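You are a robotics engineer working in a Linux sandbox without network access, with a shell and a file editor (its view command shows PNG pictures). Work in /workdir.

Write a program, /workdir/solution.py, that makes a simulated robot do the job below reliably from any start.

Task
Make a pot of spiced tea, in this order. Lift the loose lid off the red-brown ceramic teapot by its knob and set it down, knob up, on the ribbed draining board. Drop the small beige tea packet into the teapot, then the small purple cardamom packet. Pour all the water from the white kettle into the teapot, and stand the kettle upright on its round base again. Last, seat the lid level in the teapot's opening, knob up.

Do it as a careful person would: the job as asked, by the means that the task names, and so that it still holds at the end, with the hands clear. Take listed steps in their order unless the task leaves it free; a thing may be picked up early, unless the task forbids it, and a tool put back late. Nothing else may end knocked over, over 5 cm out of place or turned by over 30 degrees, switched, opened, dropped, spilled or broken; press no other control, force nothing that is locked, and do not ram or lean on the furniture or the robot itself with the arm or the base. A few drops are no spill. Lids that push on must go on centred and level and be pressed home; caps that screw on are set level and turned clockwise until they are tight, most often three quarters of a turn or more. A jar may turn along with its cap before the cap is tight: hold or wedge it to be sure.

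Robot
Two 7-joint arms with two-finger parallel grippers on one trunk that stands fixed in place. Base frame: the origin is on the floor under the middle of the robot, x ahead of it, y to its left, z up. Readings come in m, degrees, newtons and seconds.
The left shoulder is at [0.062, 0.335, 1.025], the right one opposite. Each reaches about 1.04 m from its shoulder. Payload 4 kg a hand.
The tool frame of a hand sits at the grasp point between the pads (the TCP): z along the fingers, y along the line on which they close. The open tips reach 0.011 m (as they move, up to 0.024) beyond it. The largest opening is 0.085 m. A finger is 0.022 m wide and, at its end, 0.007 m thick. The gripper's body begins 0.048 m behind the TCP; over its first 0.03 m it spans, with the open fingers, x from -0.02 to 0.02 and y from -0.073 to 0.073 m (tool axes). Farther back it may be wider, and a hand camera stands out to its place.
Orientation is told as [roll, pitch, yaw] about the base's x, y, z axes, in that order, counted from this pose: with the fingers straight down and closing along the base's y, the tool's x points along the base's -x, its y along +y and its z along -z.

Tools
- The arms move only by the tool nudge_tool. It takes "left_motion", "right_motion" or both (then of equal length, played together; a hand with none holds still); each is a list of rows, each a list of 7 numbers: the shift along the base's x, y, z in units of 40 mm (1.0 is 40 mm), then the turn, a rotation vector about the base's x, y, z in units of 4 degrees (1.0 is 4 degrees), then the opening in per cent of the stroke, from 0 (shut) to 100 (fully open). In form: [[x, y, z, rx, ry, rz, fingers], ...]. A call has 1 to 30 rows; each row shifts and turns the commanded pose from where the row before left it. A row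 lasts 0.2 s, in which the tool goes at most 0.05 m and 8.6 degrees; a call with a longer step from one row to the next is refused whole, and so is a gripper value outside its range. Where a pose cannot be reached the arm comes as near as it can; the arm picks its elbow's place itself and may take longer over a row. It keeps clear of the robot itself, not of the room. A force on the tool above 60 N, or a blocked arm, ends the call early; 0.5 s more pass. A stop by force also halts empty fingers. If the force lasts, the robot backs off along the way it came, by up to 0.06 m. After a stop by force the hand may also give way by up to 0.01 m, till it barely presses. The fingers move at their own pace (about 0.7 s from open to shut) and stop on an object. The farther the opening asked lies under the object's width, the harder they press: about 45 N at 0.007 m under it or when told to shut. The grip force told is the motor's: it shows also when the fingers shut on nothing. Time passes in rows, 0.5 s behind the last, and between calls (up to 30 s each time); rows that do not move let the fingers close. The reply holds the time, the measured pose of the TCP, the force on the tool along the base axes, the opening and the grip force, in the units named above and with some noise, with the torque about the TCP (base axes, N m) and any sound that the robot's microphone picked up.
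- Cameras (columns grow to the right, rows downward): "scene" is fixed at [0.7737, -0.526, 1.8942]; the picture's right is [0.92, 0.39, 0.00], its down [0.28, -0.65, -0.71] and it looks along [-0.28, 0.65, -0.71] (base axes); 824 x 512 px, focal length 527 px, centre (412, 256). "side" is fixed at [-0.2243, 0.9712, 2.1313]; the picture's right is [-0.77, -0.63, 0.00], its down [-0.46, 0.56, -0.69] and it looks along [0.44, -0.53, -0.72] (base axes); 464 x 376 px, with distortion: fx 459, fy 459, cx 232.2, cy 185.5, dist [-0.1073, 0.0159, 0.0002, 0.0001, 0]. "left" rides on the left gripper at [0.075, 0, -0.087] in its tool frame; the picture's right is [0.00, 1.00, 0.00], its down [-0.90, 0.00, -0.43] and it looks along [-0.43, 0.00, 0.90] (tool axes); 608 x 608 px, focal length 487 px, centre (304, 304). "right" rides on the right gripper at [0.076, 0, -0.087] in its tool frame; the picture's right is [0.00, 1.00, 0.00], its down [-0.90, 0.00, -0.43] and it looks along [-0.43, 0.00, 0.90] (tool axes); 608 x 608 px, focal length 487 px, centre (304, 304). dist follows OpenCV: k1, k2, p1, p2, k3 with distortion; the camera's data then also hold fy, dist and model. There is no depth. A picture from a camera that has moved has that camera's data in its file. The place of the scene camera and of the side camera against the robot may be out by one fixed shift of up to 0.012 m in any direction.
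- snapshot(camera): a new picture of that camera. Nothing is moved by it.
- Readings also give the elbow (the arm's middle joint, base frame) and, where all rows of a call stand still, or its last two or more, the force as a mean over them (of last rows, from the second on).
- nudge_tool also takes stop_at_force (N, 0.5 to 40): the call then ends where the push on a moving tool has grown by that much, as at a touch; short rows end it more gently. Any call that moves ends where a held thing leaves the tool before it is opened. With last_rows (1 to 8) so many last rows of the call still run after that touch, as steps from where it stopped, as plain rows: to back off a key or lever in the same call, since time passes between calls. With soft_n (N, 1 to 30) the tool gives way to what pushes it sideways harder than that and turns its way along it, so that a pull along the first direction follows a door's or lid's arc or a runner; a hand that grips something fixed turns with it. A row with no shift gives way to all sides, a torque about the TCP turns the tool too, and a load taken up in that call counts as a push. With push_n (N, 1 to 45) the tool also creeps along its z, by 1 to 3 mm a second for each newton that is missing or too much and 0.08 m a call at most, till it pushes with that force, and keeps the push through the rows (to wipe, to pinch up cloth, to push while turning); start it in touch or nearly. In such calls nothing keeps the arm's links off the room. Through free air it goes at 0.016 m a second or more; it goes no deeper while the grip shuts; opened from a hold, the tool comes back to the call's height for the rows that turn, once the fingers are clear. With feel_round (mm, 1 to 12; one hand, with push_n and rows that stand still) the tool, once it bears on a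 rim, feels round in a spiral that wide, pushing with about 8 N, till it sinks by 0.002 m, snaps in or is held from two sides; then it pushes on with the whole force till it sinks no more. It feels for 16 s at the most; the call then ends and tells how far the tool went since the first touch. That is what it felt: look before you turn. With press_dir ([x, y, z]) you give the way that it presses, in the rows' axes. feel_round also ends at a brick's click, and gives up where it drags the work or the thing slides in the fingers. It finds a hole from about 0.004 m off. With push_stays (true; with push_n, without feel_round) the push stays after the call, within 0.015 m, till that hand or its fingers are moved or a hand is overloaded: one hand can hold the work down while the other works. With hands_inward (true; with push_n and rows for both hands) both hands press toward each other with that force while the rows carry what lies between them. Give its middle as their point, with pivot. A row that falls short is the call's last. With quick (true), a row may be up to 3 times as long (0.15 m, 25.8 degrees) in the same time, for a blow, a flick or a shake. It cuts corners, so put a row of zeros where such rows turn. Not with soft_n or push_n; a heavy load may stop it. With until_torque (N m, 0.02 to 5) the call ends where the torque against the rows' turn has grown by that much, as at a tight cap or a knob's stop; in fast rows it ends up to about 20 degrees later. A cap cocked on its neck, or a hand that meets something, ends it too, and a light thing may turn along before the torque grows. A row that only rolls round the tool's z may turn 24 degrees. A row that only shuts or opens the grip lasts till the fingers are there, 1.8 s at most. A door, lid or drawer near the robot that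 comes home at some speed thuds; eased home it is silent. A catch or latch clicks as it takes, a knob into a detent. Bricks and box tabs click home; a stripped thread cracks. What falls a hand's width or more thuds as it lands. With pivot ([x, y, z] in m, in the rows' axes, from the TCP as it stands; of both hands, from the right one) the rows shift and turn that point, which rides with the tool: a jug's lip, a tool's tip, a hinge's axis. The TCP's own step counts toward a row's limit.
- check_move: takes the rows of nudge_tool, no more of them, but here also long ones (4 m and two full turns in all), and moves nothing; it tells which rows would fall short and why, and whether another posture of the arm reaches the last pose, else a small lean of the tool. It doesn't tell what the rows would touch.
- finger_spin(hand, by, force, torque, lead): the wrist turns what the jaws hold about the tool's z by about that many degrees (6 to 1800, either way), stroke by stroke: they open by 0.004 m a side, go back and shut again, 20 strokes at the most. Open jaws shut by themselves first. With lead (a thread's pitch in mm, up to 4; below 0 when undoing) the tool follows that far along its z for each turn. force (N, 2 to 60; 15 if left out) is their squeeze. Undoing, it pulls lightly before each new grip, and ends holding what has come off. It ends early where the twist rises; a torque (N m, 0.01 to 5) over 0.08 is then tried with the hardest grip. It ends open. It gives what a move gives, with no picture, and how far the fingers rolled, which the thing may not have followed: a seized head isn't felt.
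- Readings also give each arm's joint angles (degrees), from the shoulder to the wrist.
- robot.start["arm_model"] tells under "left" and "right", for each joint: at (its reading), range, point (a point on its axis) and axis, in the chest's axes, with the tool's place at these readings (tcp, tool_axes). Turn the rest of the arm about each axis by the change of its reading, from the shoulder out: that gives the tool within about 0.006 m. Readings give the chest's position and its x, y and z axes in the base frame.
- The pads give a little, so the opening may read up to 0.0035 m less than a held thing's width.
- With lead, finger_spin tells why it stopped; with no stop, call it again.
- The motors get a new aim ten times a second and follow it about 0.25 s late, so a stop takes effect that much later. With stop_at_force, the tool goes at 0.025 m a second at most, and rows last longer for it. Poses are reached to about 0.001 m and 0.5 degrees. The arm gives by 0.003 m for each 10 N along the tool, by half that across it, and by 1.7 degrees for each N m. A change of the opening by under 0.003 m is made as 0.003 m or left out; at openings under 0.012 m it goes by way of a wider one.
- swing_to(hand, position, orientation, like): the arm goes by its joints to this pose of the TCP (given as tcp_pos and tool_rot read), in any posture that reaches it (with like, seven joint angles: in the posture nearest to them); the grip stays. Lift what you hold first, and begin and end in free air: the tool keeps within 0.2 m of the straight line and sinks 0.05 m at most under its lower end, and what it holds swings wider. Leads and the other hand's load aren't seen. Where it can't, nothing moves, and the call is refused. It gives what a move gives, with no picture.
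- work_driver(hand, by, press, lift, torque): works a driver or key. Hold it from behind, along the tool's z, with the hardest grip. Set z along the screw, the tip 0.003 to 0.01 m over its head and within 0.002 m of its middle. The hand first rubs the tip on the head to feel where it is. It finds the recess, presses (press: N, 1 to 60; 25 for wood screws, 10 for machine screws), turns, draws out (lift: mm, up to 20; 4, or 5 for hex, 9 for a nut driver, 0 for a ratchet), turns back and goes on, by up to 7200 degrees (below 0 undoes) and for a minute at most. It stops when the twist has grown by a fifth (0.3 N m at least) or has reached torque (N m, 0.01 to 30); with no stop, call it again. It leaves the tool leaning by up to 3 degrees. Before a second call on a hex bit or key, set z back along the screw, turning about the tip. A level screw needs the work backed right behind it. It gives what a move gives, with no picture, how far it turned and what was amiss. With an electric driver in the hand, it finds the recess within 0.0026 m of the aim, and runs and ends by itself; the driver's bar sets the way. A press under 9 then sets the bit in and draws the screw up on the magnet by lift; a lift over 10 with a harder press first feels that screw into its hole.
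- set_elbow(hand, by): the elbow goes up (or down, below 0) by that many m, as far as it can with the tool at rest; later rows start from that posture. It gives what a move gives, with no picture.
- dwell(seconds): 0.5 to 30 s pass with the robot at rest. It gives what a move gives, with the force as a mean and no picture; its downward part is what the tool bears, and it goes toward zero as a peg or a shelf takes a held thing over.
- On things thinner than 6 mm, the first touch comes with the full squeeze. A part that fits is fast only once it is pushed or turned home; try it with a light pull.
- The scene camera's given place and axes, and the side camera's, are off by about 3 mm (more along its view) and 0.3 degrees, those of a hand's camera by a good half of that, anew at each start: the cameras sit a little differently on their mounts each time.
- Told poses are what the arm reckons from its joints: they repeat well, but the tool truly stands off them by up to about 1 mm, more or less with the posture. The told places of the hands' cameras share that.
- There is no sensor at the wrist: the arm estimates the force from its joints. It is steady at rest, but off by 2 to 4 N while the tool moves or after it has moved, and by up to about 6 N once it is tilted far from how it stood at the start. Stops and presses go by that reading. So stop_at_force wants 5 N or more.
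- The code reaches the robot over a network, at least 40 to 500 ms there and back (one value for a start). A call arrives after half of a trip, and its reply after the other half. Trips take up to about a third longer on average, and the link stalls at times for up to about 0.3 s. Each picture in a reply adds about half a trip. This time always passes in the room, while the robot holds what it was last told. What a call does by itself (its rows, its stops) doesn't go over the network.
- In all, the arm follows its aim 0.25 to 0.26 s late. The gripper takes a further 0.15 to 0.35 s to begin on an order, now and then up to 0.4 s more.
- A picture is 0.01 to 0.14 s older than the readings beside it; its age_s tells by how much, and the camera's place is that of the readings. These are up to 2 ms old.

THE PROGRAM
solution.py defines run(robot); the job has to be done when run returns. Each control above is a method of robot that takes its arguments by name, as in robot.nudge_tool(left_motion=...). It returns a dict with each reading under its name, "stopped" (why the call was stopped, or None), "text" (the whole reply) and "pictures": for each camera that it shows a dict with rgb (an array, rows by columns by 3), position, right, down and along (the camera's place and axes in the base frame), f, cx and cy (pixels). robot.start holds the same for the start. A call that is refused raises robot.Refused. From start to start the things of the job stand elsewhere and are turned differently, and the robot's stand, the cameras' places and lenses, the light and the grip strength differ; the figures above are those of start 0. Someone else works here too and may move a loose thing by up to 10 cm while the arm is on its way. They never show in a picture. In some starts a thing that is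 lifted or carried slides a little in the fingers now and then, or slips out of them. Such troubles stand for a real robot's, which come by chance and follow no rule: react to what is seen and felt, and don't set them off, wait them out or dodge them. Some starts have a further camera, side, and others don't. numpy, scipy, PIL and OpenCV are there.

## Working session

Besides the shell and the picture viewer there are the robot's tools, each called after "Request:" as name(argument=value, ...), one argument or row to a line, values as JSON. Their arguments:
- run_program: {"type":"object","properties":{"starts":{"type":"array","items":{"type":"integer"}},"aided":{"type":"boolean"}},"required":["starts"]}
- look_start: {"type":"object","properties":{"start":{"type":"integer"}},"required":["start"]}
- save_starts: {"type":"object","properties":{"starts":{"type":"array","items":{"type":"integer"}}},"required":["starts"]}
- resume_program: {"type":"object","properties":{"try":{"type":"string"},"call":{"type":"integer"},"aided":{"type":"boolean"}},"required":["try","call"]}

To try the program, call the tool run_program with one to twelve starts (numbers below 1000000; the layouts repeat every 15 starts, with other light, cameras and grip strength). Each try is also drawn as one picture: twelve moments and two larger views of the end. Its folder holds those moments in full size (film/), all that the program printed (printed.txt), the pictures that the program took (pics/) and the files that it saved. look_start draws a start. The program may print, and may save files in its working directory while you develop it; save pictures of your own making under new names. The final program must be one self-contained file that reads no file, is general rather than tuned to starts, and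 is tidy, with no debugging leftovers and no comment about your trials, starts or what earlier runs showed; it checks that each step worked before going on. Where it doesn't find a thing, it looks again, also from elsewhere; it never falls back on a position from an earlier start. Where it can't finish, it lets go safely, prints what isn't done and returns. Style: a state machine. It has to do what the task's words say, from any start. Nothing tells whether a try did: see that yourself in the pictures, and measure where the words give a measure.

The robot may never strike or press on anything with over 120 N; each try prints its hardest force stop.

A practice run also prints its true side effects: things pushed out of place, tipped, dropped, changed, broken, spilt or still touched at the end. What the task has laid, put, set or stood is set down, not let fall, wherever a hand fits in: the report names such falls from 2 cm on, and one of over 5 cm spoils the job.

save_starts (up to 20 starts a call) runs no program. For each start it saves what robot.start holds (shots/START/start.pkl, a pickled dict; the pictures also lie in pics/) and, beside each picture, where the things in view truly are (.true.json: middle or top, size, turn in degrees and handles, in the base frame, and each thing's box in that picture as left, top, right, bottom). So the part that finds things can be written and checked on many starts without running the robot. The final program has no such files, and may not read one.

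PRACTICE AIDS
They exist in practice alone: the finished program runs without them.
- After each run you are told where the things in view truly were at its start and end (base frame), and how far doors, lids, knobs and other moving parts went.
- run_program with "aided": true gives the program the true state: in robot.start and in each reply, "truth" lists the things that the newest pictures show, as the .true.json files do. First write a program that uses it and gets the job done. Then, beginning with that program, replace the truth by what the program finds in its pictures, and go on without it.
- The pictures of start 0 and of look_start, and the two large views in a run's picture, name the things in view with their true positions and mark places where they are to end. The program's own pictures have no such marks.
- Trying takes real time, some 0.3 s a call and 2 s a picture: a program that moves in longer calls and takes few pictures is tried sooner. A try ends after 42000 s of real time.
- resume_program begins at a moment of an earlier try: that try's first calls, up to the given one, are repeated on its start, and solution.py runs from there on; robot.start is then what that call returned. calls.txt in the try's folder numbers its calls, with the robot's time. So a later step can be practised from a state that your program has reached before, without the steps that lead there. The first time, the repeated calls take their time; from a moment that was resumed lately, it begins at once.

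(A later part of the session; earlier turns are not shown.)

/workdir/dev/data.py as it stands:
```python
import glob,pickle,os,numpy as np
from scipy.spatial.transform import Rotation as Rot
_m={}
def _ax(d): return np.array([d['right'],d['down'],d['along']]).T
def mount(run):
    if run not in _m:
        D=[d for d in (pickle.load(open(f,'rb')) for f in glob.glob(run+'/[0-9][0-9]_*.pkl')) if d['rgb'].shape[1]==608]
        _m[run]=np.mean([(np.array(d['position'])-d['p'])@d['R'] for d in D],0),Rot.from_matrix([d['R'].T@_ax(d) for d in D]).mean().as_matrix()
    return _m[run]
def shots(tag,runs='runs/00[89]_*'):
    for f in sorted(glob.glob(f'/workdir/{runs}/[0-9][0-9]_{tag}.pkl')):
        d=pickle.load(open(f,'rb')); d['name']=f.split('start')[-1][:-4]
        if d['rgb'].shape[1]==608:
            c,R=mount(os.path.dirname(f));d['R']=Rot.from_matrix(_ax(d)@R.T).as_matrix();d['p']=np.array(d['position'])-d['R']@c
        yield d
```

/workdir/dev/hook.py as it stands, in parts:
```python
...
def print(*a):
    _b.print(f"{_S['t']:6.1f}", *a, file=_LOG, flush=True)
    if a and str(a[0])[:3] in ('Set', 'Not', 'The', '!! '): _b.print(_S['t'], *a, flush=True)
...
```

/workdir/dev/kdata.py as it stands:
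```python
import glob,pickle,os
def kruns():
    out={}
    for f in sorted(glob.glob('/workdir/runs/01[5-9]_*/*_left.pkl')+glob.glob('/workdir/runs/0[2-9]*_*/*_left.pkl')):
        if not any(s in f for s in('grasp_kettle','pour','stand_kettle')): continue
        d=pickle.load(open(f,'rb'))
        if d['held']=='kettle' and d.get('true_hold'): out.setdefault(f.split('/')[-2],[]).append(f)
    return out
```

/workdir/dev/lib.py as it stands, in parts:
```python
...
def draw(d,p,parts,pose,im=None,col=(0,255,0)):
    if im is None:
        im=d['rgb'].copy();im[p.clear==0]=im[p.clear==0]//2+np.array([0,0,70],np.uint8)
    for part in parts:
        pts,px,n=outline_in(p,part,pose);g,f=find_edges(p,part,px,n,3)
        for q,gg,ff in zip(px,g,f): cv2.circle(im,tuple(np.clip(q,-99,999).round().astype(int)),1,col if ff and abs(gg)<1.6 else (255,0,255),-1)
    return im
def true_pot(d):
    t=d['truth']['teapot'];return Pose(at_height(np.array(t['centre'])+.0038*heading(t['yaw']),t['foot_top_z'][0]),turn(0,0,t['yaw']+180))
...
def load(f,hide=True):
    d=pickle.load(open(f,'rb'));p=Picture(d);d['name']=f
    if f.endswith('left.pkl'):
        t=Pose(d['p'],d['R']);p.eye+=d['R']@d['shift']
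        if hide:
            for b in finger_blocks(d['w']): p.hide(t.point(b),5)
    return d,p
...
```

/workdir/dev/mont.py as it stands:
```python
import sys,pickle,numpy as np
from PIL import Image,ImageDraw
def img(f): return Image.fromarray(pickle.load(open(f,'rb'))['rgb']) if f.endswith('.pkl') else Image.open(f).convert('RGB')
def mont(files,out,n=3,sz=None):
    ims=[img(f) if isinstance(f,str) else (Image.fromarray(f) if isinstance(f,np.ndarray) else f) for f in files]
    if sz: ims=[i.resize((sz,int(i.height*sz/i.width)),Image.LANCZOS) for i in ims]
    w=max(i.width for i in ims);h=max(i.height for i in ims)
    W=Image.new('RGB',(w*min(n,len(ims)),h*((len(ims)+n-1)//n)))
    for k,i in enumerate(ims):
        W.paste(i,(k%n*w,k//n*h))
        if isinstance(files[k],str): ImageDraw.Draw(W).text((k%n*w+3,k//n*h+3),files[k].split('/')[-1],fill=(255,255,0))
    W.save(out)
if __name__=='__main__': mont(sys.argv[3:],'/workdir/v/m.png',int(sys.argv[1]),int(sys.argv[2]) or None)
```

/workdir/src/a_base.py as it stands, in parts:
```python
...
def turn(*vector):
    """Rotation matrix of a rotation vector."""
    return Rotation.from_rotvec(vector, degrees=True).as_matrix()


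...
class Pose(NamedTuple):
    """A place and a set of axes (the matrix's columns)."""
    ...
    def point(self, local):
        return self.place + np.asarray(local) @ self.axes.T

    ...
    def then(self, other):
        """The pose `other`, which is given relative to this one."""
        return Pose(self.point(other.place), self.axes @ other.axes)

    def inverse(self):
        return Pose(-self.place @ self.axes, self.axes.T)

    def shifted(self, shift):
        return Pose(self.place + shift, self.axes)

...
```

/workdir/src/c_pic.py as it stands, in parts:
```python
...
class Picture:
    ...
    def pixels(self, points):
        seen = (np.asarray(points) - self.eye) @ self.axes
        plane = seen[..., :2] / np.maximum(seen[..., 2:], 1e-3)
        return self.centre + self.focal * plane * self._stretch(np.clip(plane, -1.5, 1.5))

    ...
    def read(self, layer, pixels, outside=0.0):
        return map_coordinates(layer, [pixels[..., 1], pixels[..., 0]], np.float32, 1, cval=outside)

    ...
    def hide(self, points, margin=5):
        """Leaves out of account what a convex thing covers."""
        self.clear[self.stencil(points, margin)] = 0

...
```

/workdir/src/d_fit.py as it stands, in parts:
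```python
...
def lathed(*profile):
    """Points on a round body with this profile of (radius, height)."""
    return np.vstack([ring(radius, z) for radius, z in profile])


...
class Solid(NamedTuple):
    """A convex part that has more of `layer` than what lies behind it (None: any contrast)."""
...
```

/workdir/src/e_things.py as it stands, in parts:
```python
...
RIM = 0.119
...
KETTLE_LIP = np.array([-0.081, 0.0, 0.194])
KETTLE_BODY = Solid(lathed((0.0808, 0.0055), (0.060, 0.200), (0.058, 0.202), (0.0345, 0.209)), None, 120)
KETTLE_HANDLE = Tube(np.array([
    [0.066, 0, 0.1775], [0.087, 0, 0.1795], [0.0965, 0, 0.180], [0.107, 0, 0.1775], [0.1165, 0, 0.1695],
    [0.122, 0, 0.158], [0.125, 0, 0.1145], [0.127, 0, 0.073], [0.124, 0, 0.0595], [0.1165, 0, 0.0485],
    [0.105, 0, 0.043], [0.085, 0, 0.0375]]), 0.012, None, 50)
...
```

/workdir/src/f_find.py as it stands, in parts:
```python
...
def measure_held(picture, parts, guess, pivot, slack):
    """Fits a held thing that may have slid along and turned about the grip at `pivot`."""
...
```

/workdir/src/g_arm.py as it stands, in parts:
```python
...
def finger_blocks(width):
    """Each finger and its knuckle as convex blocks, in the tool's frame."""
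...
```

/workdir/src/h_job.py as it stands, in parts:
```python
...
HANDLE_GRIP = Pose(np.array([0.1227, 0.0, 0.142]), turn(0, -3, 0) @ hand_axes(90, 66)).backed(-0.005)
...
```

```bash
cd /workdir && for s in 37 38 40 43; do grep -A17 "^016_start$s" v/t31.txt | cut -c1-170; done; sed -n '/^ *[0-9.]* STAND_KETTLE/,/CHECK_WATER/p' runs/016_start40/log.txt runs/016_start43/log.txt| cut -c1-220
```

```text
016_start37
028_grasp_ke tilt   0 w 0.0224 bar [ 0.8  0.4 -5.4] rot [ 0.2  0.4 -0.5] | fit-true [ 0.3  0.4 -0.8  0.2 -0.2  0.7] lip [-0.4 -3.   0.2] 0.84 0.86
029_grasp_ke tilt   7 w 0.0256 bar [-0.7  0.5 -4.8] rot [-2.3 -6.7  2.2] | fit-true [-0.2  0.8 -1.6  0.4 -0.7  0.2] lip [-0.5 -1.5 -1.1] 0.74 0.85
030_pour_lef tilt   2 w 0.0268 bar [-0.1  0.5 -5.6] rot [-4.7 -9.2  4.1] | fit-true [ 0.1 -1.5  2.3 -1.3  0.1 -1.2] lip [ 0.1  6.7 -1.5] 0.74 0.87
033_pour_lef tilt  15 w 0.0272 bar [-1.2  0.3 -4.6] rot [-5.  -9.   4.9] | fit-true [ 0.1  0.5 -1.3 -0.  -0.7 -0.2] lip [-0.8  0.3 -1.2] 0.70 0.78
036_pour_lef tilt  49 w 0.0224 bar [-2.3  0.4 -4. ] rot [-2.6  0.4  1.6] | fit-true [-0.   0.8 -0.7 -0.  -0.4 -0. ] lip [-0.3 -0.6 -0.7] 0.78 0.86
039_pour_lef tilt  59 w 0.0224 bar [-2.2  0.5 -4.2] rot [-2.4  0.5  1.3] | fit-true [-0.2  0.6 -0.7 -0.1 -0.1  0.3] lip [ 0.2 -1.6  0.2] 0.78 0.86
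040_pour_lef tilt  68 w 0.0224 bar [-3.1  0.3 -3.9] rot [-2.4  0.9  1. ] | fit-true [-0.3  0.4 -0.5 -0.2 -0.2  0.4] lip [ 0.2 -1.7 -0.2] 0.79 0.85
041_pour_lef tilt  74 w 0.0224 bar [-2.7  0.2 -3.6] rot [-2.8  1.   1.4] | fit-true [-0.7  1.  -0.9  0.1 -0.2  0.1] lip [ 0.5 -1.5  0.1] 0.81 0.86
042_pour_lef tilt  80 w 0.0227 bar [-2.5  0.  -4. ] rot [-2.6  1.2  1.3] | fit-true [-0.7  1.  -0.4  0.1 -0.2  0.1] lip [ 0.6 -1.4 -0.3] 0.81 0.83
043_pour_lef tilt  86 w 0.0227 bar [-2.6  0.4 -4.3] rot [-2.5  1.3  1.1] | fit-true [-0.4  0.8 -0.5 -0.1 -0.1  0.4] lip [ 0.4 -2.2  0.3] 0.75 0.85
044_pour_lef tilt  92 w 0.0227 bar [-2.9  0.4 -4.5] rot [-2.6  1.3  1.1] | fit-true [-1.   0.9  0.1 -0.2 -0.1  0.3] lip [ 1.  -1.9 -0.3] 0.79 0.82
045_pour_lef tilt 107 w 0.0227 bar [-2.9  0.4 -4. ] rot [-2.9  1.6  1. ] | fit-true [-0.6  0.8 -0.1  0.1 -0.2  0.4] lip [ 0.5 -2.4 -0.6] 0.77 0.83
046_stand_ke tilt   6 w 0.0227 bar [-4.   0.6 -5.1] rot [-5.1 -0.   3. ] | fit-true [ 0.9  0.3 -0.9  0.2 -0.3  0.1] lip [-1.2 -0.6 -0.3] 0.66 0.78
047_stand_ke tilt   8 w 0.0237 bar [-1.9  0.9 -4.1] rot [-7.4 -0.9  4.4] | fit-true [ 0.4  0.2 -0.  -0.3 -0.   0.3] lip [-0.4 -0.9 -0.1] 0.81 0.83
048_stand_ke tilt   1 w 0.0237 bar [-2.8  2.  -4.6] rot [-6.1 -1.7  3.9] | fit-true [ 0.2 -2.  -1.7  3.8 -1.2 -0. ] lip [-1.4 -0.7 -3.4] 0.63 0.92
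049_stand_ke tilt   3 w 0.0237 bar [-2.9  1.  -4.2] rot [-5.2 -1.7  3.1] | fit-true [ 0.4  0.6 -0.9 -0.2 -0.2  0.5] lip [-0.5 -2.3  0.1] 0.85 0.80
016_start38
016_start38
028_grasp_ke tilt   0 w 0.0224 bar [-1.   0.  -3.4] rot [ 0.1  0.3 -0.1] | fit-true [-0.1  1.4 -2.6  0.3 -0.1  0.5] lip [ 0.  -3.6  2.3] 0.84 0.85
029_grasp_ke tilt   6 w 0.0253 bar [-2.1  0.6 -3. ] rot [-2.  -6.   1.8] | fit-true [-0.3  2.1 -2.6  0.4 -0.2  0.2] lip [ 0.1 -3.2  1.7] 0.82 0.87
030_pour_lef tilt   3 w 0.0264 bar [-1.5  0.5 -3.2] rot [-3.9 -8.2  3.1] | fit-true [-0.   1.6 -1.4 -0.3  0.3  0.9] lip [ 0.4 -4.6  2.5] 0.72 0.82
033_pour_lef tilt  16 w 0.0268 bar [-1.4  1.1 -3.7] rot [-3.8 -8.2  3.4] | fit-true [-0.1  1.1 -0.7  0.   0.3  0.3] lip [ 0.4 -2.3  1.9] 0.67 0.82
036_pour_lef tilt  49 w 0.0224 bar [-1.8  0.7 -3.4] rot [-2.7  0.1  1.9] | fit-true [-0.4  0.9 -0.6  0.2 -0.3  0. ] lip [ 0.1 -1.2 -0.6] 0.82 0.87
039_pour_lef tilt  60 w 0.0224 bar [-1.5  0.1 -3.1] rot [-2.6  0.7  2. ] | fit-true [-0.5  1.3 -0.1  0.1 -0.3 -0. ] lip [ 0.2 -1.3 -1. ] 0.79 0.86
040_pour_lef tilt  68 w 0.0224 bar [-1.9  0.6 -3.2] rot [-2.4  0.7  1.6] | fit-true [-0.1  0.8  0.7 -0.  -0.2  0.2] lip [-0.  -1.3 -1.4] 0.79 0.85
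041_pour_lef tilt  74 w 0.0224 bar [-2.2  0.5 -2.7] rot [-2.6  1.   1.8] | fit-true [-0.3  1.   0.1  0.  -0.2  0.2] lip [ 0.2 -1.8 -0.8] 0.79 0.86
042_pour_lef tilt  80 w 0.0229 bar [-2.   0.3 -3. ] rot [-2.6  1.   1.7] | fit-true [-0.5  0.7  0.6  0.1 -0.   0. ] lip [ 0.5 -0.9 -0.7] 0.80 0.87
043_pour_lef tilt  86 w 0.0229 bar [-1.9  0.4 -2.7] rot [-2.5  1.1  1.6] | fit-true [-0.4  1.2 -0.1  0.6 -0.5 -0.1] lip [-0.1 -1.4 -1.7] 0.71 0.87
044_pour_lef tilt  92 w 0.0229 bar [-2.   0.2 -3.2] rot [-2.7  1.2  1.7] | fit-true [-0.7  1.   1.2 -0.2  0.   0.4] lip [ 0.7 -2.  -1.2] 0.77 0.81
045_pour_lef tilt 107 w 0.0229 bar [-2.3  0.5 -2.9] rot [-2.8  1.4  1.5] | fit-true [-0.4  1.   0.8  0.1 -0.2  0.6] lip [ 0.2 -3.1 -1.6] 0.72 0.83
046_stand_ke tilt   7 w 0.0224 bar [-2.8  0.3 -2.8] rot [-3.2  0.2  1.5] | fit-true [-0.2  1.3 -1.   0.2 -0.2  0. ] lip [ 0.  -1.5  0.3] 0.72 0.84
047_stand_ke tilt   7 w 0.0231 bar [-4.1  0.1 -2.8] rot [-6.4 -0.8  3. ] | fit-true [ 0.1  1.5 -1.5 -0.6  0.5  1.2] lip [ 0.4 -5.4  3.1] 0.76 0.82
048_stand_ke tilt   0 w 0.0231 bar [-4.   0.3 -2.4] rot [-5.3 -1.2  3.2] | fit-true [ 0.2  0.2 -4.4  3.7 -1.8 -0.2] lip [-1.8 -2.1 -2.6] 0.57 0.90
049_stand_ke tilt   0 w 0.0231 bar [-3.9  0.5 -3.2] rot [-5.6 -1.6  3.3] | fit-true [-0.3  0.8 -1.3 -0.6  0.6  1.2] lip [ 0.9 -4.7  3.4] 0.78 0.82
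016_start39
016_start40
028_grasp_ke tilt   0 w 0.0223 bar [-1.9  0.8 -4.7] rot [ 0.   0.1 -0.4] | fit-true [ 0.4 -0.  -3.   0.6  0.3  0.6] lip [-0.1 -2.7  3.9] 0.79 0.84
029_grasp_ke tilt   6 w 0.0247 bar [-2.6  1.  -4.4] rot [-1.8 -5.2  1.6] | fit-true [-0.1  0.1 -3.3  0.4  0.2  0.3] lip [ 0.3 -1.5  3.8] 0.80 0.83
030_pour_lef tilt   2 w 0.0257 bar [-2.5  0.8 -4. ] rot [-3.7 -6.9  3.1] | fit-true [ 0.4 -1.7  0.  -1.  -0.3  0.1] lip [-0.7  2.1 -1. ] 0.70 0.86
033_pour_lef tilt  15 w 0.0259 bar [-1.1  0.9 -4.3] rot [-5.1 -7.4  4.5] | fit-true [ 0.   1.3 -1.8  0.3 -0.4  0.3] lip [-0.4 -2.6  0.5] 0.78 0.77
036_pour_lef tilt  49 w 0.0223 bar [-3.2  0.9 -4.1] rot [-2.3  0.1  0.7] | fit-true [-0.1  2.6 -5.1  1.  -0.1 -0.3] lip [-0.1 -2.5  4.5] 0.54 0.80
039_pour_lef tilt  60 w 0.0223 bar [-2.6  0.2 -3.1] rot [-2.4  0.6  1.2] | fit-true [-1.   1.1 -2.   0.9 -0.1 -0.1] lip [ 0.9 -1.4  1.5] 0.71 0.86
040_pour_lef tilt  68 w 0.0223 bar [-3.2  0.5 -3.8] rot [-2.3  1.1  1. ] | fit-true [-1.2  0.5 -1.9  0.5 -0.2  0.2] lip [ 1.1 -1.6  1.1] 0.75 0.86
041_pour_lef tilt  74 w 0.0223 bar [-2.7 -0.  -3.7] rot [-2.2  1.   0.8] | fit-true [-1.3  1.  -1.3  0.5 -0.1  0.3] lip [ 1.2 -2.3  0.9] 0.72 0.83
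042_pour_lef tilt  80 w 0.0223 bar [-2.6  0.1 -3.7] rot [-2.3  1.1  1.1] | fit-true [-1.5  1.  -1.2  0.2  0.1  0.2] lip [ 1.6 -1.7  1.6] 0.77 0.83
043_pour_lef tilt  86 w 0.0228 bar [-3.3  0.6 -3.9] rot [-2.2  1.2  0.6] | fit-true [-1.5  0.7 -1.2  0.3  0.2  0.3] lip [ 1.7 -2.1  2. ] 0.73 0.82
044_pour_lef tilt  90 w 0.0235 bar [-2.9 -0.1 -8.5] rot [-2.6  2.3 -1.7] | fit-true [-1.9 -0.5 -2.1  2.7 -1.  -0.4] lip [ 1.  -0.9 -1.7] 0.58 0.82
045_pour_lef tilt 106 w 0.0235 bar [-2.9  0.1 -8. ] rot [-2.6  2.8 -1.4] | fit-true [-1.3  1.1 -0.2 -0.3  0.9  0.7] lip [ 2.3 -3.3  3.2] 0.59 0.73
046_stand_ke tilt   8 w 0.0252 bar [ -7.3   0.6 -10.8] rot [-6.   0.1  1.1] | fit-true [ 0.4  1.8 -4.8  2.1 -0.2  1.2] lip [-0.3 -7.8  3.2] 0.70 0.67
047_stand_ke tilt   3 w 0.0295 bar [ -4.5   0.8 -14.6] rot [-9.2 -5.7  1.7] | fit-true [-0.2 -0.7 -0.3 -0.6  0.5 -0.8] lip [0.6 3.7 2.5] 0.73 0.66
048_stand_ke tilt   4 w 0.03 bar [ -5.7   0.8 -15.8] rot [-7.4 -7.   0.5] | fit-true [ 0.1  0.1 -1.4 -0.1  1.   0.3] lip [ 1.  -1.3  5. ] 0.76 0.67
049_stand_ke tilt   3 w 0.03 bar [ -4.9   0.7 -15.8] rot [-7.7 -7.   0.9] | fit-true [ 0.1 -0.  -1.2 -0.   0.8 -0.2] lip [0.6 0.6 4. ] 0.76 0.67
053_grasp_ke tilt   3 w 0.0223 bar [-2.8  0.6 -4.2] rot [-0.8  0.1 -0.3] | fit-true [ 0.2  0.2 -3.   0.7  0.3  0.4] lip [ 0.1 -2.3  3.8] 0.80 0.85
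016_start43
028_grasp_ke tilt   0 w 0.0224 bar [ 0.7  1.1 -5. ] rot [ 0.3  0.1 -0.1] | fit-true [ 0.9  0.8 -1.9  0.2 -0.   0.6] lip [-0.9 -2.9  1.7] 0.79 0.86
029_grasp_ke tilt   1 w 0.023 bar [-0.4  0.2 -4.3] rot [ 0.4 -1.1  0.3] | fit-true [ 0.1  1.  -2.3  0.3 -0.3  0.3] lip [-0.4 -2.2  1.3] 0.80 0.84
030_pour_lef tilt   3 w 0.025 bar [-0.2  0.7 -4.5] rot [-0.6 -4.9  1.1] | fit-true [-0.   1.2 -1.5  0.3  0.1  0.1] lip [ 0.2 -1.9  2. ] 0.71 0.86
033_pour_lef tilt  15 w 0.0253 bar [-0.3  0.3 -4.9] rot [ 0.1 -4.8  0.7] | fit-true [-1.   1.4 -2.6  0.  -2.5 -0.7] lip [-1.4  1.1 -6.3] 0.58 0.88
036_pour_lef tilt  50 w 0.0227 bar [-2.1 -0.  -3.9] rot [ 0.3 -0.2 -0.3] | fit-true [-1.2  1.3 -1.1  0.1 -0.1 -0.1] lip [ 1.1 -1.2  0.8] 0.75 0.83
039_pour_lef tilt  60 w 0.0224 bar [-1.2  0.6 -4.1] rot [ 0.5  0.2 -0.3] | fit-true [-1.2  0.6 -0.5 -0.1  0.2  0.2] lip [ 1.4 -1.3  1.1] 0.78 0.84
040_pour_lef tilt  69 w 0.0224 bar [-1.1  0.1 -3.7] rot [0.3 0.4 0. ] | fit-true [-1.1  0.9 -0.6  0.1 -0.3 -0.1] lip [ 0.8 -0.6 -0.4] 0.74 0.83
041_pour_lef tilt  74 w 0.0224 bar [-0.7 -0.1 -4.7] rot [0.3 0.8 0.2] | fit-true [-1.2  1.1 -0.4  0.1 -0.2 -0.2] lip [ 1.  -0.5 -0.2] 0.75 0.82
042_pour_lef tilt  80 w 0.0224 bar [-1.3  0.5 -3.9] rot [ 0.2  0.8 -0.2] | fit-true [-1.1  1.   0.2 -0.   0.1  0.3] lip [ 1.2 -2.1 -0. ] 0.75 0.83
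043_pour_lef tilt  86 w 0.0224 bar [-1.5  0.6 -3.6] rot [ 0.3  1.1 -0.1] | fit-true [-0.9  1.5 -0.1 -0.  -0.1 -0.1] lip [ 0.8 -1.  -0.4] 0.70 0.83
044_pour_lef tilt  92 w 0.0224 bar [-1.   0.4 -4.5] rot [ 0.3  0.9 -0.1] | fit-true [-1.2  1.5  0.2  0.2 -0.1 -0. ] lip [ 1.1 -1.6 -0.5] 0.72 0.83
045_pour_lef tilt 106 w 0.0227 bar [-0.5  0.5 -8.4] rot [ 0.9  1.8 -1. ] | fit-true [-1.1  1.2 -0.2  0.1  0.1  0.6] lip [ 1.3 -3.4  0.5] 0.71 0.79
046_stand_ke tilt  10 w 0.0224 bar [-0.7  0.3 -8.5] rot [ 0.7  0.4 -0.2] | fit-true [-0.5  1.  -0.8  0.2  0.6 -0.3] lip [ 1.  -0.   2.7] 0.68 0.79
047_stand_ke tilt   3 w 0.0259 bar [ -2.6   0.3 -13.2] rot [-4.2 -3.7 -1.9] | fit-true [ 0.3  1.3 -0.7 -0.4  0.4  0.1] lip [ 0.1 -1.2  2.1] 0.73 0.68
048_stand_ke tilt   4 w 0.0262 bar [ -3.3   1.  -13.3] rot [-3.8 -3.8 -2. ] | fit-true [ 0.3  1.8 -1.8 -0.2  0.2  0.2] lip [ 0.  -2.4  2.6] 0.73 0.68
049_stand_ke tilt   7 w 0.0262 bar [ -3.4   0.5 -13.8] rot [-3.6 -4.1 -2.3] | fit-true [ 0.9  0.9 -1.3 -0.3  0.4  0.7] lip [-0.3 -3.2  2.9] 0.75 0.68
 235.9 STAND_KETTLE
 245.5    #46 tilt 15.0 w 0.0252 true [-0.6  8.   5.6] [-6.   0.1  1.1] lip [ 0.9 -6.8 -4.1] lip-mouth [-41.2   7.  262.1]
 251.6    #47 hang [ 0.1 -1.8  4.6] [-5.4 -7.3  2.2] lip [ -4.6  -2.5 -30.5] w 0.0295 19 | true [-0.4 10.7  2.7] [-9.2 -5.7  1.7] lip [ -3.4  -9.8 -20.6]
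 254.7    #48 hang [ 0.1 -1.8  4.6] [-5.4 -7.3  2.2] lip [ -4.6  -2.5 -30.5] w 0.03 18 | true [-0.7 12.2  3. ] [-7.4 -7.   0.5] lip [ -4.   -8.9 -26.2]
 256.8    #49 hang [ 0.1 -1.8  4.6] [-5.4 -7.3  2.2] lip [ -4.6  -2.5 -30.5] w 0.03 18 | true [-0.6 12.   2.4] [-7.7 -7.   0.9] lip [ -4.1  -9.7 -25.6]
 261.8    lowered True [-0.1  1.1 -0.2]
 267.0 CHECK_KETTLE
 273.1    swing [0.5251, 0.4579, 1.2315] [ -12.   -6.  -23.  117.   83.   47. -103.]
 273.1    #50 kettle [-4.7  0.7  3.2] [ -2.    2.  -60.7] true tilt 3
 273.1 GRASP_KETTLE
 276.0    swing [0.5256, 0.4579, 1.2313] [ -13.   -6.  -24.  117.   82.   47. -103.]
 276.0    #51 kettle [-4.7  0.6  3.2] [ -2.    2.  -60.7] true tilt 3
 280.8    swing [0.6982, 0.5001, 1.1589] [-33.  19. -37.  98.  90.  32. -95.]
 289.2    #53 hang [ 0. -0. -0.] [ 0. -0.  0.] lip [ 0. -0. -0.] w 0.0223 28 | true [-0.7  0.4  2.9] [-0.8  0.1 -0.3] lip [ 0.8  1.6 -2.4]
 293.0    #54 hang [-0.5  0.1 -0.4] [ 1.4 -0.4 -1.1] lip [ 0.1  2.7 -1.1] w 0.0228 28 | true [-1.5  0.2  2.5] [ 0.8 -0.2 -1.6] lip [ 1.2  4.7 -3.3]
 293.0 STAND_KETTLE
 293.0    #55 hang [-0.5  0.2 -0.3] [ 1.4 -0.4 -1.4] lip [ 0.   3.4 -1.2] w 0.0228 28 | true [-1.5  0.3  2.6] [ 0.7 -0.2 -1.6] lip [ 1.2  4.8 -3.3]
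 295.5    #56 hang [-0.1  0.1  0.6] [ 1.2 -0.9 -1.2] lip [-0.8  3.  -3.7] w 0.0228 27 | true [-0.7  0.3  3.8] [ 0.6 -0.6 -1.2] lip [ 0.1  3.4 -6. ]
 297.8    #57 hang [-0.5 -0.  -0.1] [ 0.9 -1.  -0.7] lip [-0.4  1.5 -3.5] w 0.0228 28 | true [-1.   0.8  2.6] [ 0.4 -1.  -1.2] lip [ 0.1  3.1 -6.2]
 302.6    lowered True [-0.8  0.   1.9]
 308.4 CHECK_KETTLE
 314.0    swing [0.5256, 0.459, 1.2317] [ -12.   -6.  -23.  117.   83.   47. -103.]
 314.0    #58 kettle [0.8 2.2 2.5] [  0.5  -0.1 -59.9] true tilt 0
 314.0 CHECK_WATER
 207.0 STAND_KETTLE
 215.6    #46 tilt 15.0 w 0.0224 true [-0.3  3.4 -0.9] [ 0.7  0.4 -0.2] lip [ 0.6 -3.5  2.1] lip-mouth [-40.    1.5 256.2]
 221.0    #47 hang [-0.7  0.5  1.4] [-0.8 -4.6  0.7] lip [ -2.8  -2.6 -17.9] w 0.0259 31 | true [-0.9  8.7  0. ] [-4.2 -3.7 -1.9] lip [ -2.5   1.4 -12.6]
 223.6    #48 hang [ 0.9  8.2 -7.1] [ 3.5 -3.5  1.2] lip [ -3.9 -15.9  -6.5] w 0.0262 30 | true [-1.6  9.1  0.6] [-3.8 -3.8 -2. ] lip [ -1.8   1.1 -13.7]
 225.9    #49 hang [  1.1  10.2 -10.7] [ 4.6 -2.5  0.6] lip [ -3.4 -17.    0.4] w 0.0262 30 | true [-1.2  9.5  0.4] [-3.6 -4.1 -2.3] lip [ -2.5   1.6 -14.5]
 230.0    stop nudge_tool stopped in row 9 (left hand): the force on the tool changed by as much as was asked; the c F [-0.3, 0.1, -4.9] p [0.7475, 0.5523, 1.0631] w 0.025
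 232.0    stop nudge_tool stopped in row 6 (left hand): the force on the tool changed by as much as was asked; the c F [0.9, -0.5, -2.9] p [0.7483, 0.5504, 1.0637] w 0.0253
 232.0    lowered False [ 0.1 -1.6  8. ]
 237.3 CHECK_KETTLE
 242.9    swing [0.5258, 0.4585, 1.2318] [ -13.   -6.  -23.  117.   82.   47. -103.]
 242.9    #50 kettle [-0.7 -0.3 -0.2] [ -0.   -0.3 -58.6] true tilt 0
 242.9 CHECK_WATER
```

```bash
cd /workdir && cat > t34.py <<'E'
exec(open('dev/lib.py').read())
from kdata import kruns
import time,itertools
def kp(f):
    d,p=load(f,False);t=Pose(d['p'],d['R'])
    for b in finger_blocks(d['w'])[2:]: p.hide(t.point(b),0)
    return d,p,t
H=KETTLE_HANDLE
TOP=Solid(lathed((0.0642,0.160),(0.060, 0.200), (0.058, 0.202), (0.0345, 0.209)),None,200)
PARTS={'a':[H._replace(count=120)],
 'b':[H._replace(points=H.points[:6],count=60),H._replace(points=H.points[5:],count=50)],
 'c':[H._replace(points=H.points[:6],count=60),H._replace(points=H.points[5:8],count=20),H._replace(points=H.points[7:],count=30)],
 'd':[H._replace(points=H.points[:6],count=60),H._replace(points=H.points[5:],count=50),KETTLE_BODY._replace(count=200)]}
BAR=np.array([0.1227,0,0.142])
def guesses(w,slides,turns):
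    sag=np.clip((w-0.0226)*1600,0,12)
    for s in slides:
        for r,y in turns:
            about=Pose(BAR,turn(r,-sag,y))
            k=HANDLE_GRIP.inverse().then(about).then(Pose(-BAR,np.eye(3)))
            yield k.shifted(np.array([-.002,.001,s]))
mode=sys.argv[1];slides=eval(sys.argv[2]);turns=eval(sys.argv[3]);slack=eval(sys.argv[4]);pw=float(sys.argv[5])
E=[];t0=time.time();n=0;out=[]
for run,fs in kruns().items():
    for i,f in enumerate(fs):
        d,p,t=kp(f);K=t.then(Pose(*d['true_hold']))
        fits=[measure_held(p,PARTS[mode],t.then(g),t.place,slack) for g in guesses(d['w'],slides,turns)]
        fit=max(fits,key=lambda f:f.support*f.seen**pw);n+=1
        out.append((f,tuple(K),[(tuple(x.pose),x.support,x.seen) for x in fits]))
        e=(fit.pose.point(KETTLE_LIP)-K.point(KETTLE_LIP))@K.axes*1000
        b=(fit.pose.place-K.place)@K.axes*1000
        E.append(np.r_[e,b,fit.support])
        if np.abs(e).max()>6 or np.abs(b).max()>6: print(run,f.split('/')[-1][:12],'tilt %3.0f'%np.degrees(np.arccos(K.axes[2,2])),d['w'],e,b,'%.2f %.2f'%(fit.support,fit.seen))
E=np.array(E);print('mean',E.mean(0));print('std ',E.std(0));print('max ',np.abs(E).max(0),'minsupport %.2f'%E[:,-1].min(),'t',(time.time()-t0)/n)
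pickle.dump(out,open(f'v/fits_{mode}.pkl','wb'))
E
for m in b d; do python3 t34.py $m "(-.010,-.005,0,.005,.010,.015)" "((0,0),(-5,4),(-5,-4),(-8,0))" "(0.001,0.004,0.003,3,2,3)" .5 > v/$m.txt & done; wait; cat v/b.txt v/d.txt
```

```text
016_start35 030_pour_lef tilt   2 0.0252 [-0.   6.2 -0.6] [-1.6  1.3 -1.2] 0.78 0.85
016_start37 030_pour_lef tilt   2 0.0268 [ 0.7 10.  -0.9] [-1.3  2.3 -1.5] 0.81 0.89
016_start37 033_pour_lef tilt  15 0.0272 [ 0.2 17.  -4.7] [ 1.   6.7 -4.1] 0.75 0.90
016_start39 040_pour_lef tilt   2 0.0248 [ 0.8  6.3 -1.3] [-0.7  0.1 -1.8] 0.77 0.86
016_start40 045_pour_lef tilt 106 0.0235 [-0.2 -2.9 -3.9] [ 4.9  6.6 -1.5] 0.67 0.76
016_start40 047_stand_ke tilt   3 0.0295 [-2.6  0.4 -7.7] [10.1 19.6 -0.9] 0.71 0.63
016_start40 048_stand_ke tilt   4 0.03 [-2.3 -1.6 -6.5] [ 9.  19.  -0.3] 0.72 0.63
016_start40 049_stand_ke tilt   3 0.03 [0.6 0.5 5.1] [-1.7 13.1  4.6] 0.73 0.63
016_start42 048_stand_ke tilt  14 0.0223 [-0.8  0.9  0.4] [ 0.1 -8.6  0.9] 0.76 0.81
mean [ 0.4 -0.6  0.9  0.2 -0.4  0.8  0.8]
std  [0.7 2.5 2.  1.6 2.8 1.4 0.1]
max  [ 2.6 17.   7.7 10.1 19.6  4.6  0.9] minsupport 0.66 t 0.5384442092198406
016_start22 032_pour_lef tilt   1 0.0236 [1.6 8.3 0.1] [-0.3  2.2 -0.6] 0.72 0.54
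016_start34 030_pour_lef tilt   4 0.0285 [ 1.1 11.8  1.1] [-4.   3.  -0.7] 0.68 0.54
016_start37 030_pour_lef tilt   2 0.0268 [ 0.6  9.4 -0.8] [-1.1  1.9 -1.3] 0.73 0.53
016_start37 033_pour_lef tilt  15 0.0272 [-0.2 16.  -5.2] [ 1.8  6.4 -4.2] 0.66 0.54
016_start40 029_grasp_ke tilt   6 0.0247 [0.6 6.3 1.3] [-1.   2.8  0.7] 0.71 0.52
016_start40 030_pour_lef tilt   2 0.0257 [1.1 8.1 0.7] [-1.2  3.5 -0.2] 0.70 0.52
016_start40 046_stand_ke tilt   8 0.0252 [ -0.5 -10.9   3.2] [ 0.9 -0.9  4. ] 0.65 0.36
016_start40 047_stand_ke tilt   3 0.0295 [-2.5  3.  -8. ] [10.5 22.2 -1.1] 0.59 0.42
016_start40 048_stand_ke tilt   4 0.03 [ -2.6   4.1 -11.2] [11.3  5.5 -4.7] 0.60 0.36
016_start40 049_stand_ke tilt   3 0.03 [ -3.   10.2 -15.9] [15.5 11.3 -7.1] 0.56 0.38
016_start42 035_pour_lef tilt  15 0.0228 [-0.   1.5  1.9] [-0.8 -6.7  1.7] 0.66 0.50
016_start42 047_pour_lef tilt 107 0.0223 [-0.3  6.8 -7.6] [  6.8 -29.4  -1.1] 0.66 0.46
016_start42 048_stand_ke tilt  14 0.0223 [-1.   0.8  0. ] [ 0.5 -8.3  0.9] 0.69 0.48
016_start43 033_pour_lef tilt  15 0.0253 [-1.4  0.3 -6.5] [ 6.7 -0.1 -2.9] 0.62 0.50
016_start43 049_stand_ke tilt   7 0.0262 [ -2.9   8.5 -11.7] [ 9.3 22.2 -5.7] 0.51 0.51
mean [ 0.3 -0.4  0.5  0.5 -0.4  0.6  0.7]
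std  [0.8 2.7 2.6 2.1 3.5 1.6 0.1]
max  [ 3.  16.  15.9 15.5 29.4  7.1  0.8] minsupport 0.51 t 0.800372242322428
```

```bash
cd /workdir && cat > t35.py <<'E'
exec(open('dev/lib.py').read())
def kp(f):
    d,p=load(f,False);t=Pose(d['p'],d['R'])
    for b in finger_blocks(d['w'])[2:]: p.hide(t.point(b),0)
    return d,p,t
H=KETTLE_HANDLE
P=[H._replace(points=H.points[:6],count=60),H._replace(points=H.points[5:],count=50)]
out=pickle.load(open('v/fits_b.pkl','rb'));ims=[]
for key in ('016_start37/033','016_start40/047','016_start42/048'):
    f,K,fits=[o for o in out if key in o[0]][0];d,p,t=kp(f)
    best=max(fits,key=lambda x:x[1]*x[2]**.5)
    for pose in (Pose(*K),Pose(*best[0])):
        im=draw(d,p,P,pose);ims.append(cv2.resize(im[150:,:460],None,fx=1.4,fy=1.4))
mont(ims[::2]+ims[1::2],'v/m.png',3)
E
python3 t35.py
```

```text
(no output)
```

View /workdir/v/m.png

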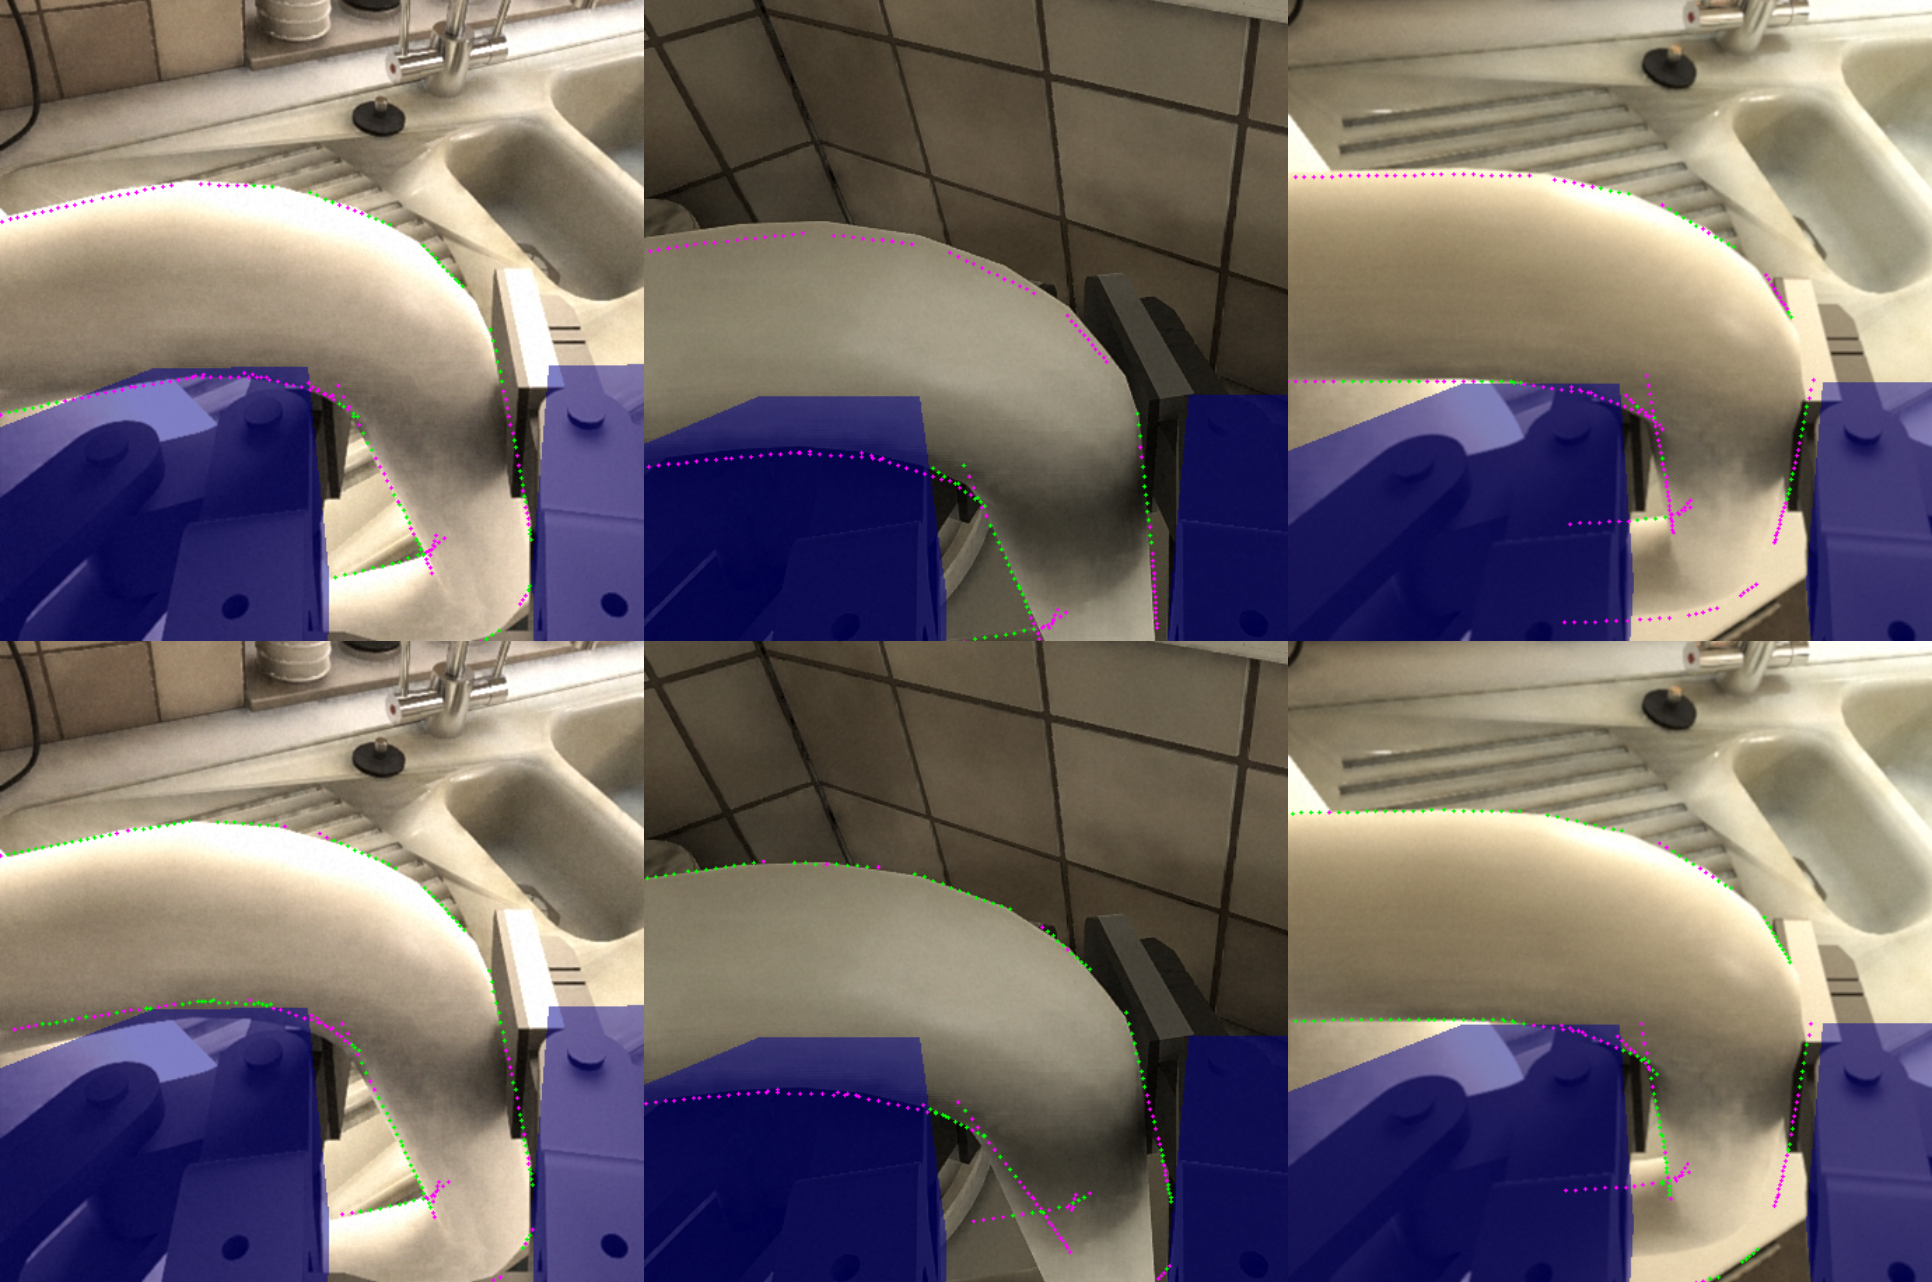

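```bash
cd /workdir && sed -i 's/^    for b in finger_blocks.*$/    pass/' t34.py && python3 - <<'E'
s=open('/workdir/t34.py').read()
s=s.replace("PARTS={","PARTS={'e':[H._replace(points=H.points[:6],count=60),H._replace(points=H.points[5:11],count=45)],\n'f':[H._replace(points=H.points[:6],count=40),H._replace(points=H.points[5:11],count=50)],\n")
open('/workdir/t34.py','w').write(s)
E
for m in e f; do python3 t34.py $m "(-.010,-.005,0,.005,.010,.015)" "((0,0),(-5,4),(-5,-4),(-8,0))" "(0.001,0.004,0.003,3,2,3)" 0 > v/$m.txt & done; wait; cat v/e.txt v/f.txt
```

```text
016_start31 035_pour_lef tilt  17 0.0239 [-0.4  0.4 -1. ] [ 1.8 -6.5  0.1] 0.71 0.97
016_start37 048_stand_ke tilt   1 0.0237 [-1.4  1.5 -3.5] [ 3.1 13.2 -1.1] 0.76 0.96
016_start40 045_pour_lef tilt 106 0.0235 [-0.  -1.2 -3.8] [ 4.7  7.7 -1.6] 0.71 0.93
016_start40 046_stand_ke tilt   8 0.0252 [ -3.4   4.6 -16.6] [17.8 21.1 -5.6] 0.69 0.85
016_start40 047_stand_ke tilt   3 0.0295 [-0.9  5.7 -5.9] [ 8.8  8.1 -1.6] 0.77 0.80
016_start40 048_stand_ke tilt   4 0.03 [-2.3  0.5 -9.5] [11.1  5.3 -3.3] 0.75 0.79
016_start40 049_stand_ke tilt   3 0.03 [-2.3  1.9 -9.7] [10.9  6.1 -3.6] 0.76 0.79
016_start42 035_pour_lef tilt  15 0.0228 [-0.5  8.7 -7.1] [  7.5 -26.7  -0.3] 0.73 0.90
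mean [ 0.3 -0.4  0.7  0.5 -0.1  0.9  0.8]
std  [0.7 1.8 2.5 2.2 3.1 1.5 0. ]
max  [ 3.4  8.7 16.6 17.8 26.7  5.6  0.9] minsupport 0.69 t 0.5170046762766571
016_start23 047_stand_ke tilt   4 0.0228 [-1.3 -6.7  0.4] [-0.7 -6.3  0.7] 0.76 1.00
016_start34 033_pour_lef tilt  19 0.0289 [ 2.5 10.6  1.7] [-0.4  7.8  0.5] 0.69 0.92
016_start37 048_stand_ke tilt   1 0.0237 [-1.3  0.6 -2.8] [ 2.9 12.9 -0.7] 0.71 0.97
016_start40 045_pour_lef tilt 106 0.0235 [ -0.3 -11.2  -2.3] [ 3.8 -8.  -0.4] 0.69 0.88
016_start40 046_stand_ke tilt   8 0.0252 [ -3.3   4.7 -16.4] [17.7 21.  -5.6] 0.64 0.87
016_start40 047_stand_ke tilt   3 0.0295 [-1.7  2.9 -6.5] [ 8.5  7.3 -1.9] 0.72 0.80
016_start40 048_stand_ke tilt   4 0.03 [-1.9  2.8 -9.3] [11.1  5.8 -3.3] 0.71 0.79
016_start40 049_stand_ke tilt   3 0.03 [ -2.6   0.7 -10. ] [11.2  5.3 -3.6] 0.70 0.79
016_start42 035_pour_lef tilt  15 0.0228 [-0.2  1.4  0.7] [-0.2 -6.6  0.9] 0.69 0.96
016_start42 048_stand_ke tilt  14 0.0223 [-1.   1.1 -0.1] [ 0.5 -8.1  0.7] 0.70 0.93
mean [ 0.2 -0.5  0.7  0.4 -0.2  0.8  0.8]
std  [0.8 2.  2.4 2.1 2.6 1.5 0.1]
max  [ 3.3 11.2 16.4 17.7 21.   5.6  0.9] minsupport 0.64 t 0.46816816547800444
```

```bash
cd /workdir && python3 - <<'E'
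s=open('/workdir/t34.py').read()
s=s.replace("for r,y in turns:","for r,y,q in turns:").replace("turn(r,-sag,y)","turn(r,-sag*q,y)")
s=s.replace("PARTS={","PARTS={'g':[H._replace(points=H.points[:6],count=60),H._replace(points=H.points[5:11],count=45)],\n")
open('/workdir/t34.py','w').write(s)
E
python3 t34.py e "(-.012,-.006,0,.006,.012)" "((0,0,1),(-5,4,1),(-5,-4,1),(0,0,0),(-6,2,0),(-7,-3,0))" "(0.001,0.004,0.003,3,2,3)" 0 > v/e.txt & python3 t34.py g "(-.012,-.006,0,.006,.012)" "((0,0,1),(-5,4,1),(-5,-4,1),(0,0,0),(-6,2,0),(-7,-3,0))" "(0.001,0.004,0.0015,2,2,3)" 0.3 > v/g.txt; wait; cat v/e.txt v/g.txt
```

```text
016_start31 035_pour_lef tilt  17 0.0239 [-0.4  0.4 -1. ] [ 1.8 -6.5  0.1] 0.71 0.97
016_start34 030_pour_lef tilt   4 0.0285 [ 0.4 -0.7  4.6] [-4.6  7.7  2.8] 0.76 0.89
016_start37 048_stand_ke tilt   1 0.0237 [-1.4  1.4 -3.5] [ 3.1 13.2 -1.1] 0.76 0.96
016_start40 045_pour_lef tilt 106 0.0235 [ 0.1 -2.4 -3.2] [ 4.4  7.  -1.1] 0.67 0.93
016_start40 047_stand_ke tilt   3 0.0295 [ 0.6 -1.7  5.5] [-2.4  6.7  4.5] 0.82 0.81
016_start40 048_stand_ke tilt   4 0.03 [1.3 0.9 6.5] [-2.7 17.1  5.6] 0.76 0.82
016_start40 049_stand_ke tilt   3 0.03 [ 0.9 -2.4  6.1] [-3.   3.3  4.6] 0.86 0.80
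mean [ 0.4 -0.6  1.2  0.1  0.   1.1  0.8]
std  [0.6 1.5 1.8 1.3 2.3 1.4 0. ]
max  [ 1.8  3.9  6.5  5.2 17.1  5.6  0.9] minsupport 0.67 t 0.6094219176297261
016_start40 047_stand_ke tilt   3 0.0295 [ 1.  -0.8  6.1] [-2.7  7.6  4.8] 0.81 0.82
016_start40 048_stand_ke tilt   4 0.03 [-1.7  1.8 -7.6] [ 9.2  5.1 -2.6] 0.76 0.80
016_start40 049_stand_ke tilt   3 0.03 [ 0.9 -2.6  6.1] [-2.9  3.3  4.6] 0.86 0.80
016_start42 047_pour_lef tilt 107 0.0223 [ 0.5  9.4 -6.6] [  5.4 -27.5  -0.9] 0.70 0.91
016_start42 048_stand_ke tilt  14 0.0223 [-0.2  1.7  1.4] [-1.  -8.6  1.4] 0.71 0.93
mean [ 0.4 -0.4  1.1  0.1 -0.3  1.   0.8]
std  [0.7 1.9 1.9 1.4 2.5 1.4 0. ]
max  [ 2.1  9.4  7.6  9.2 27.5  4.8  0.9] minsupport 0.69 t 0.5993617101369171
```

```bash
cd /workdir && cat > t36.py <<'E'
exec(open('dev/lib.py').read())
ims=[]
for r in sorted(glob.glob('runs/016_*')):
    a=sorted(glob.glob(r+'/*check_packet_left.pkl'))[-1];b=sorted(glob.glob(r+'/*check_water_left.pkl'))[-1]
    for f in (a,b):
        d,p=load(f);c=p.pixels(true_pot(d).point([0,0,RIM])).astype(int)
        ims.append(cv2.resize(d['rgb'][c[1]-90:c[1]+90,c[0]-90:c[0]+90],None,fx=1.7,fy=1.7))
mont(ims,'v/m.png',6)
E
python3 t36.py
```

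```text
(no output)
```

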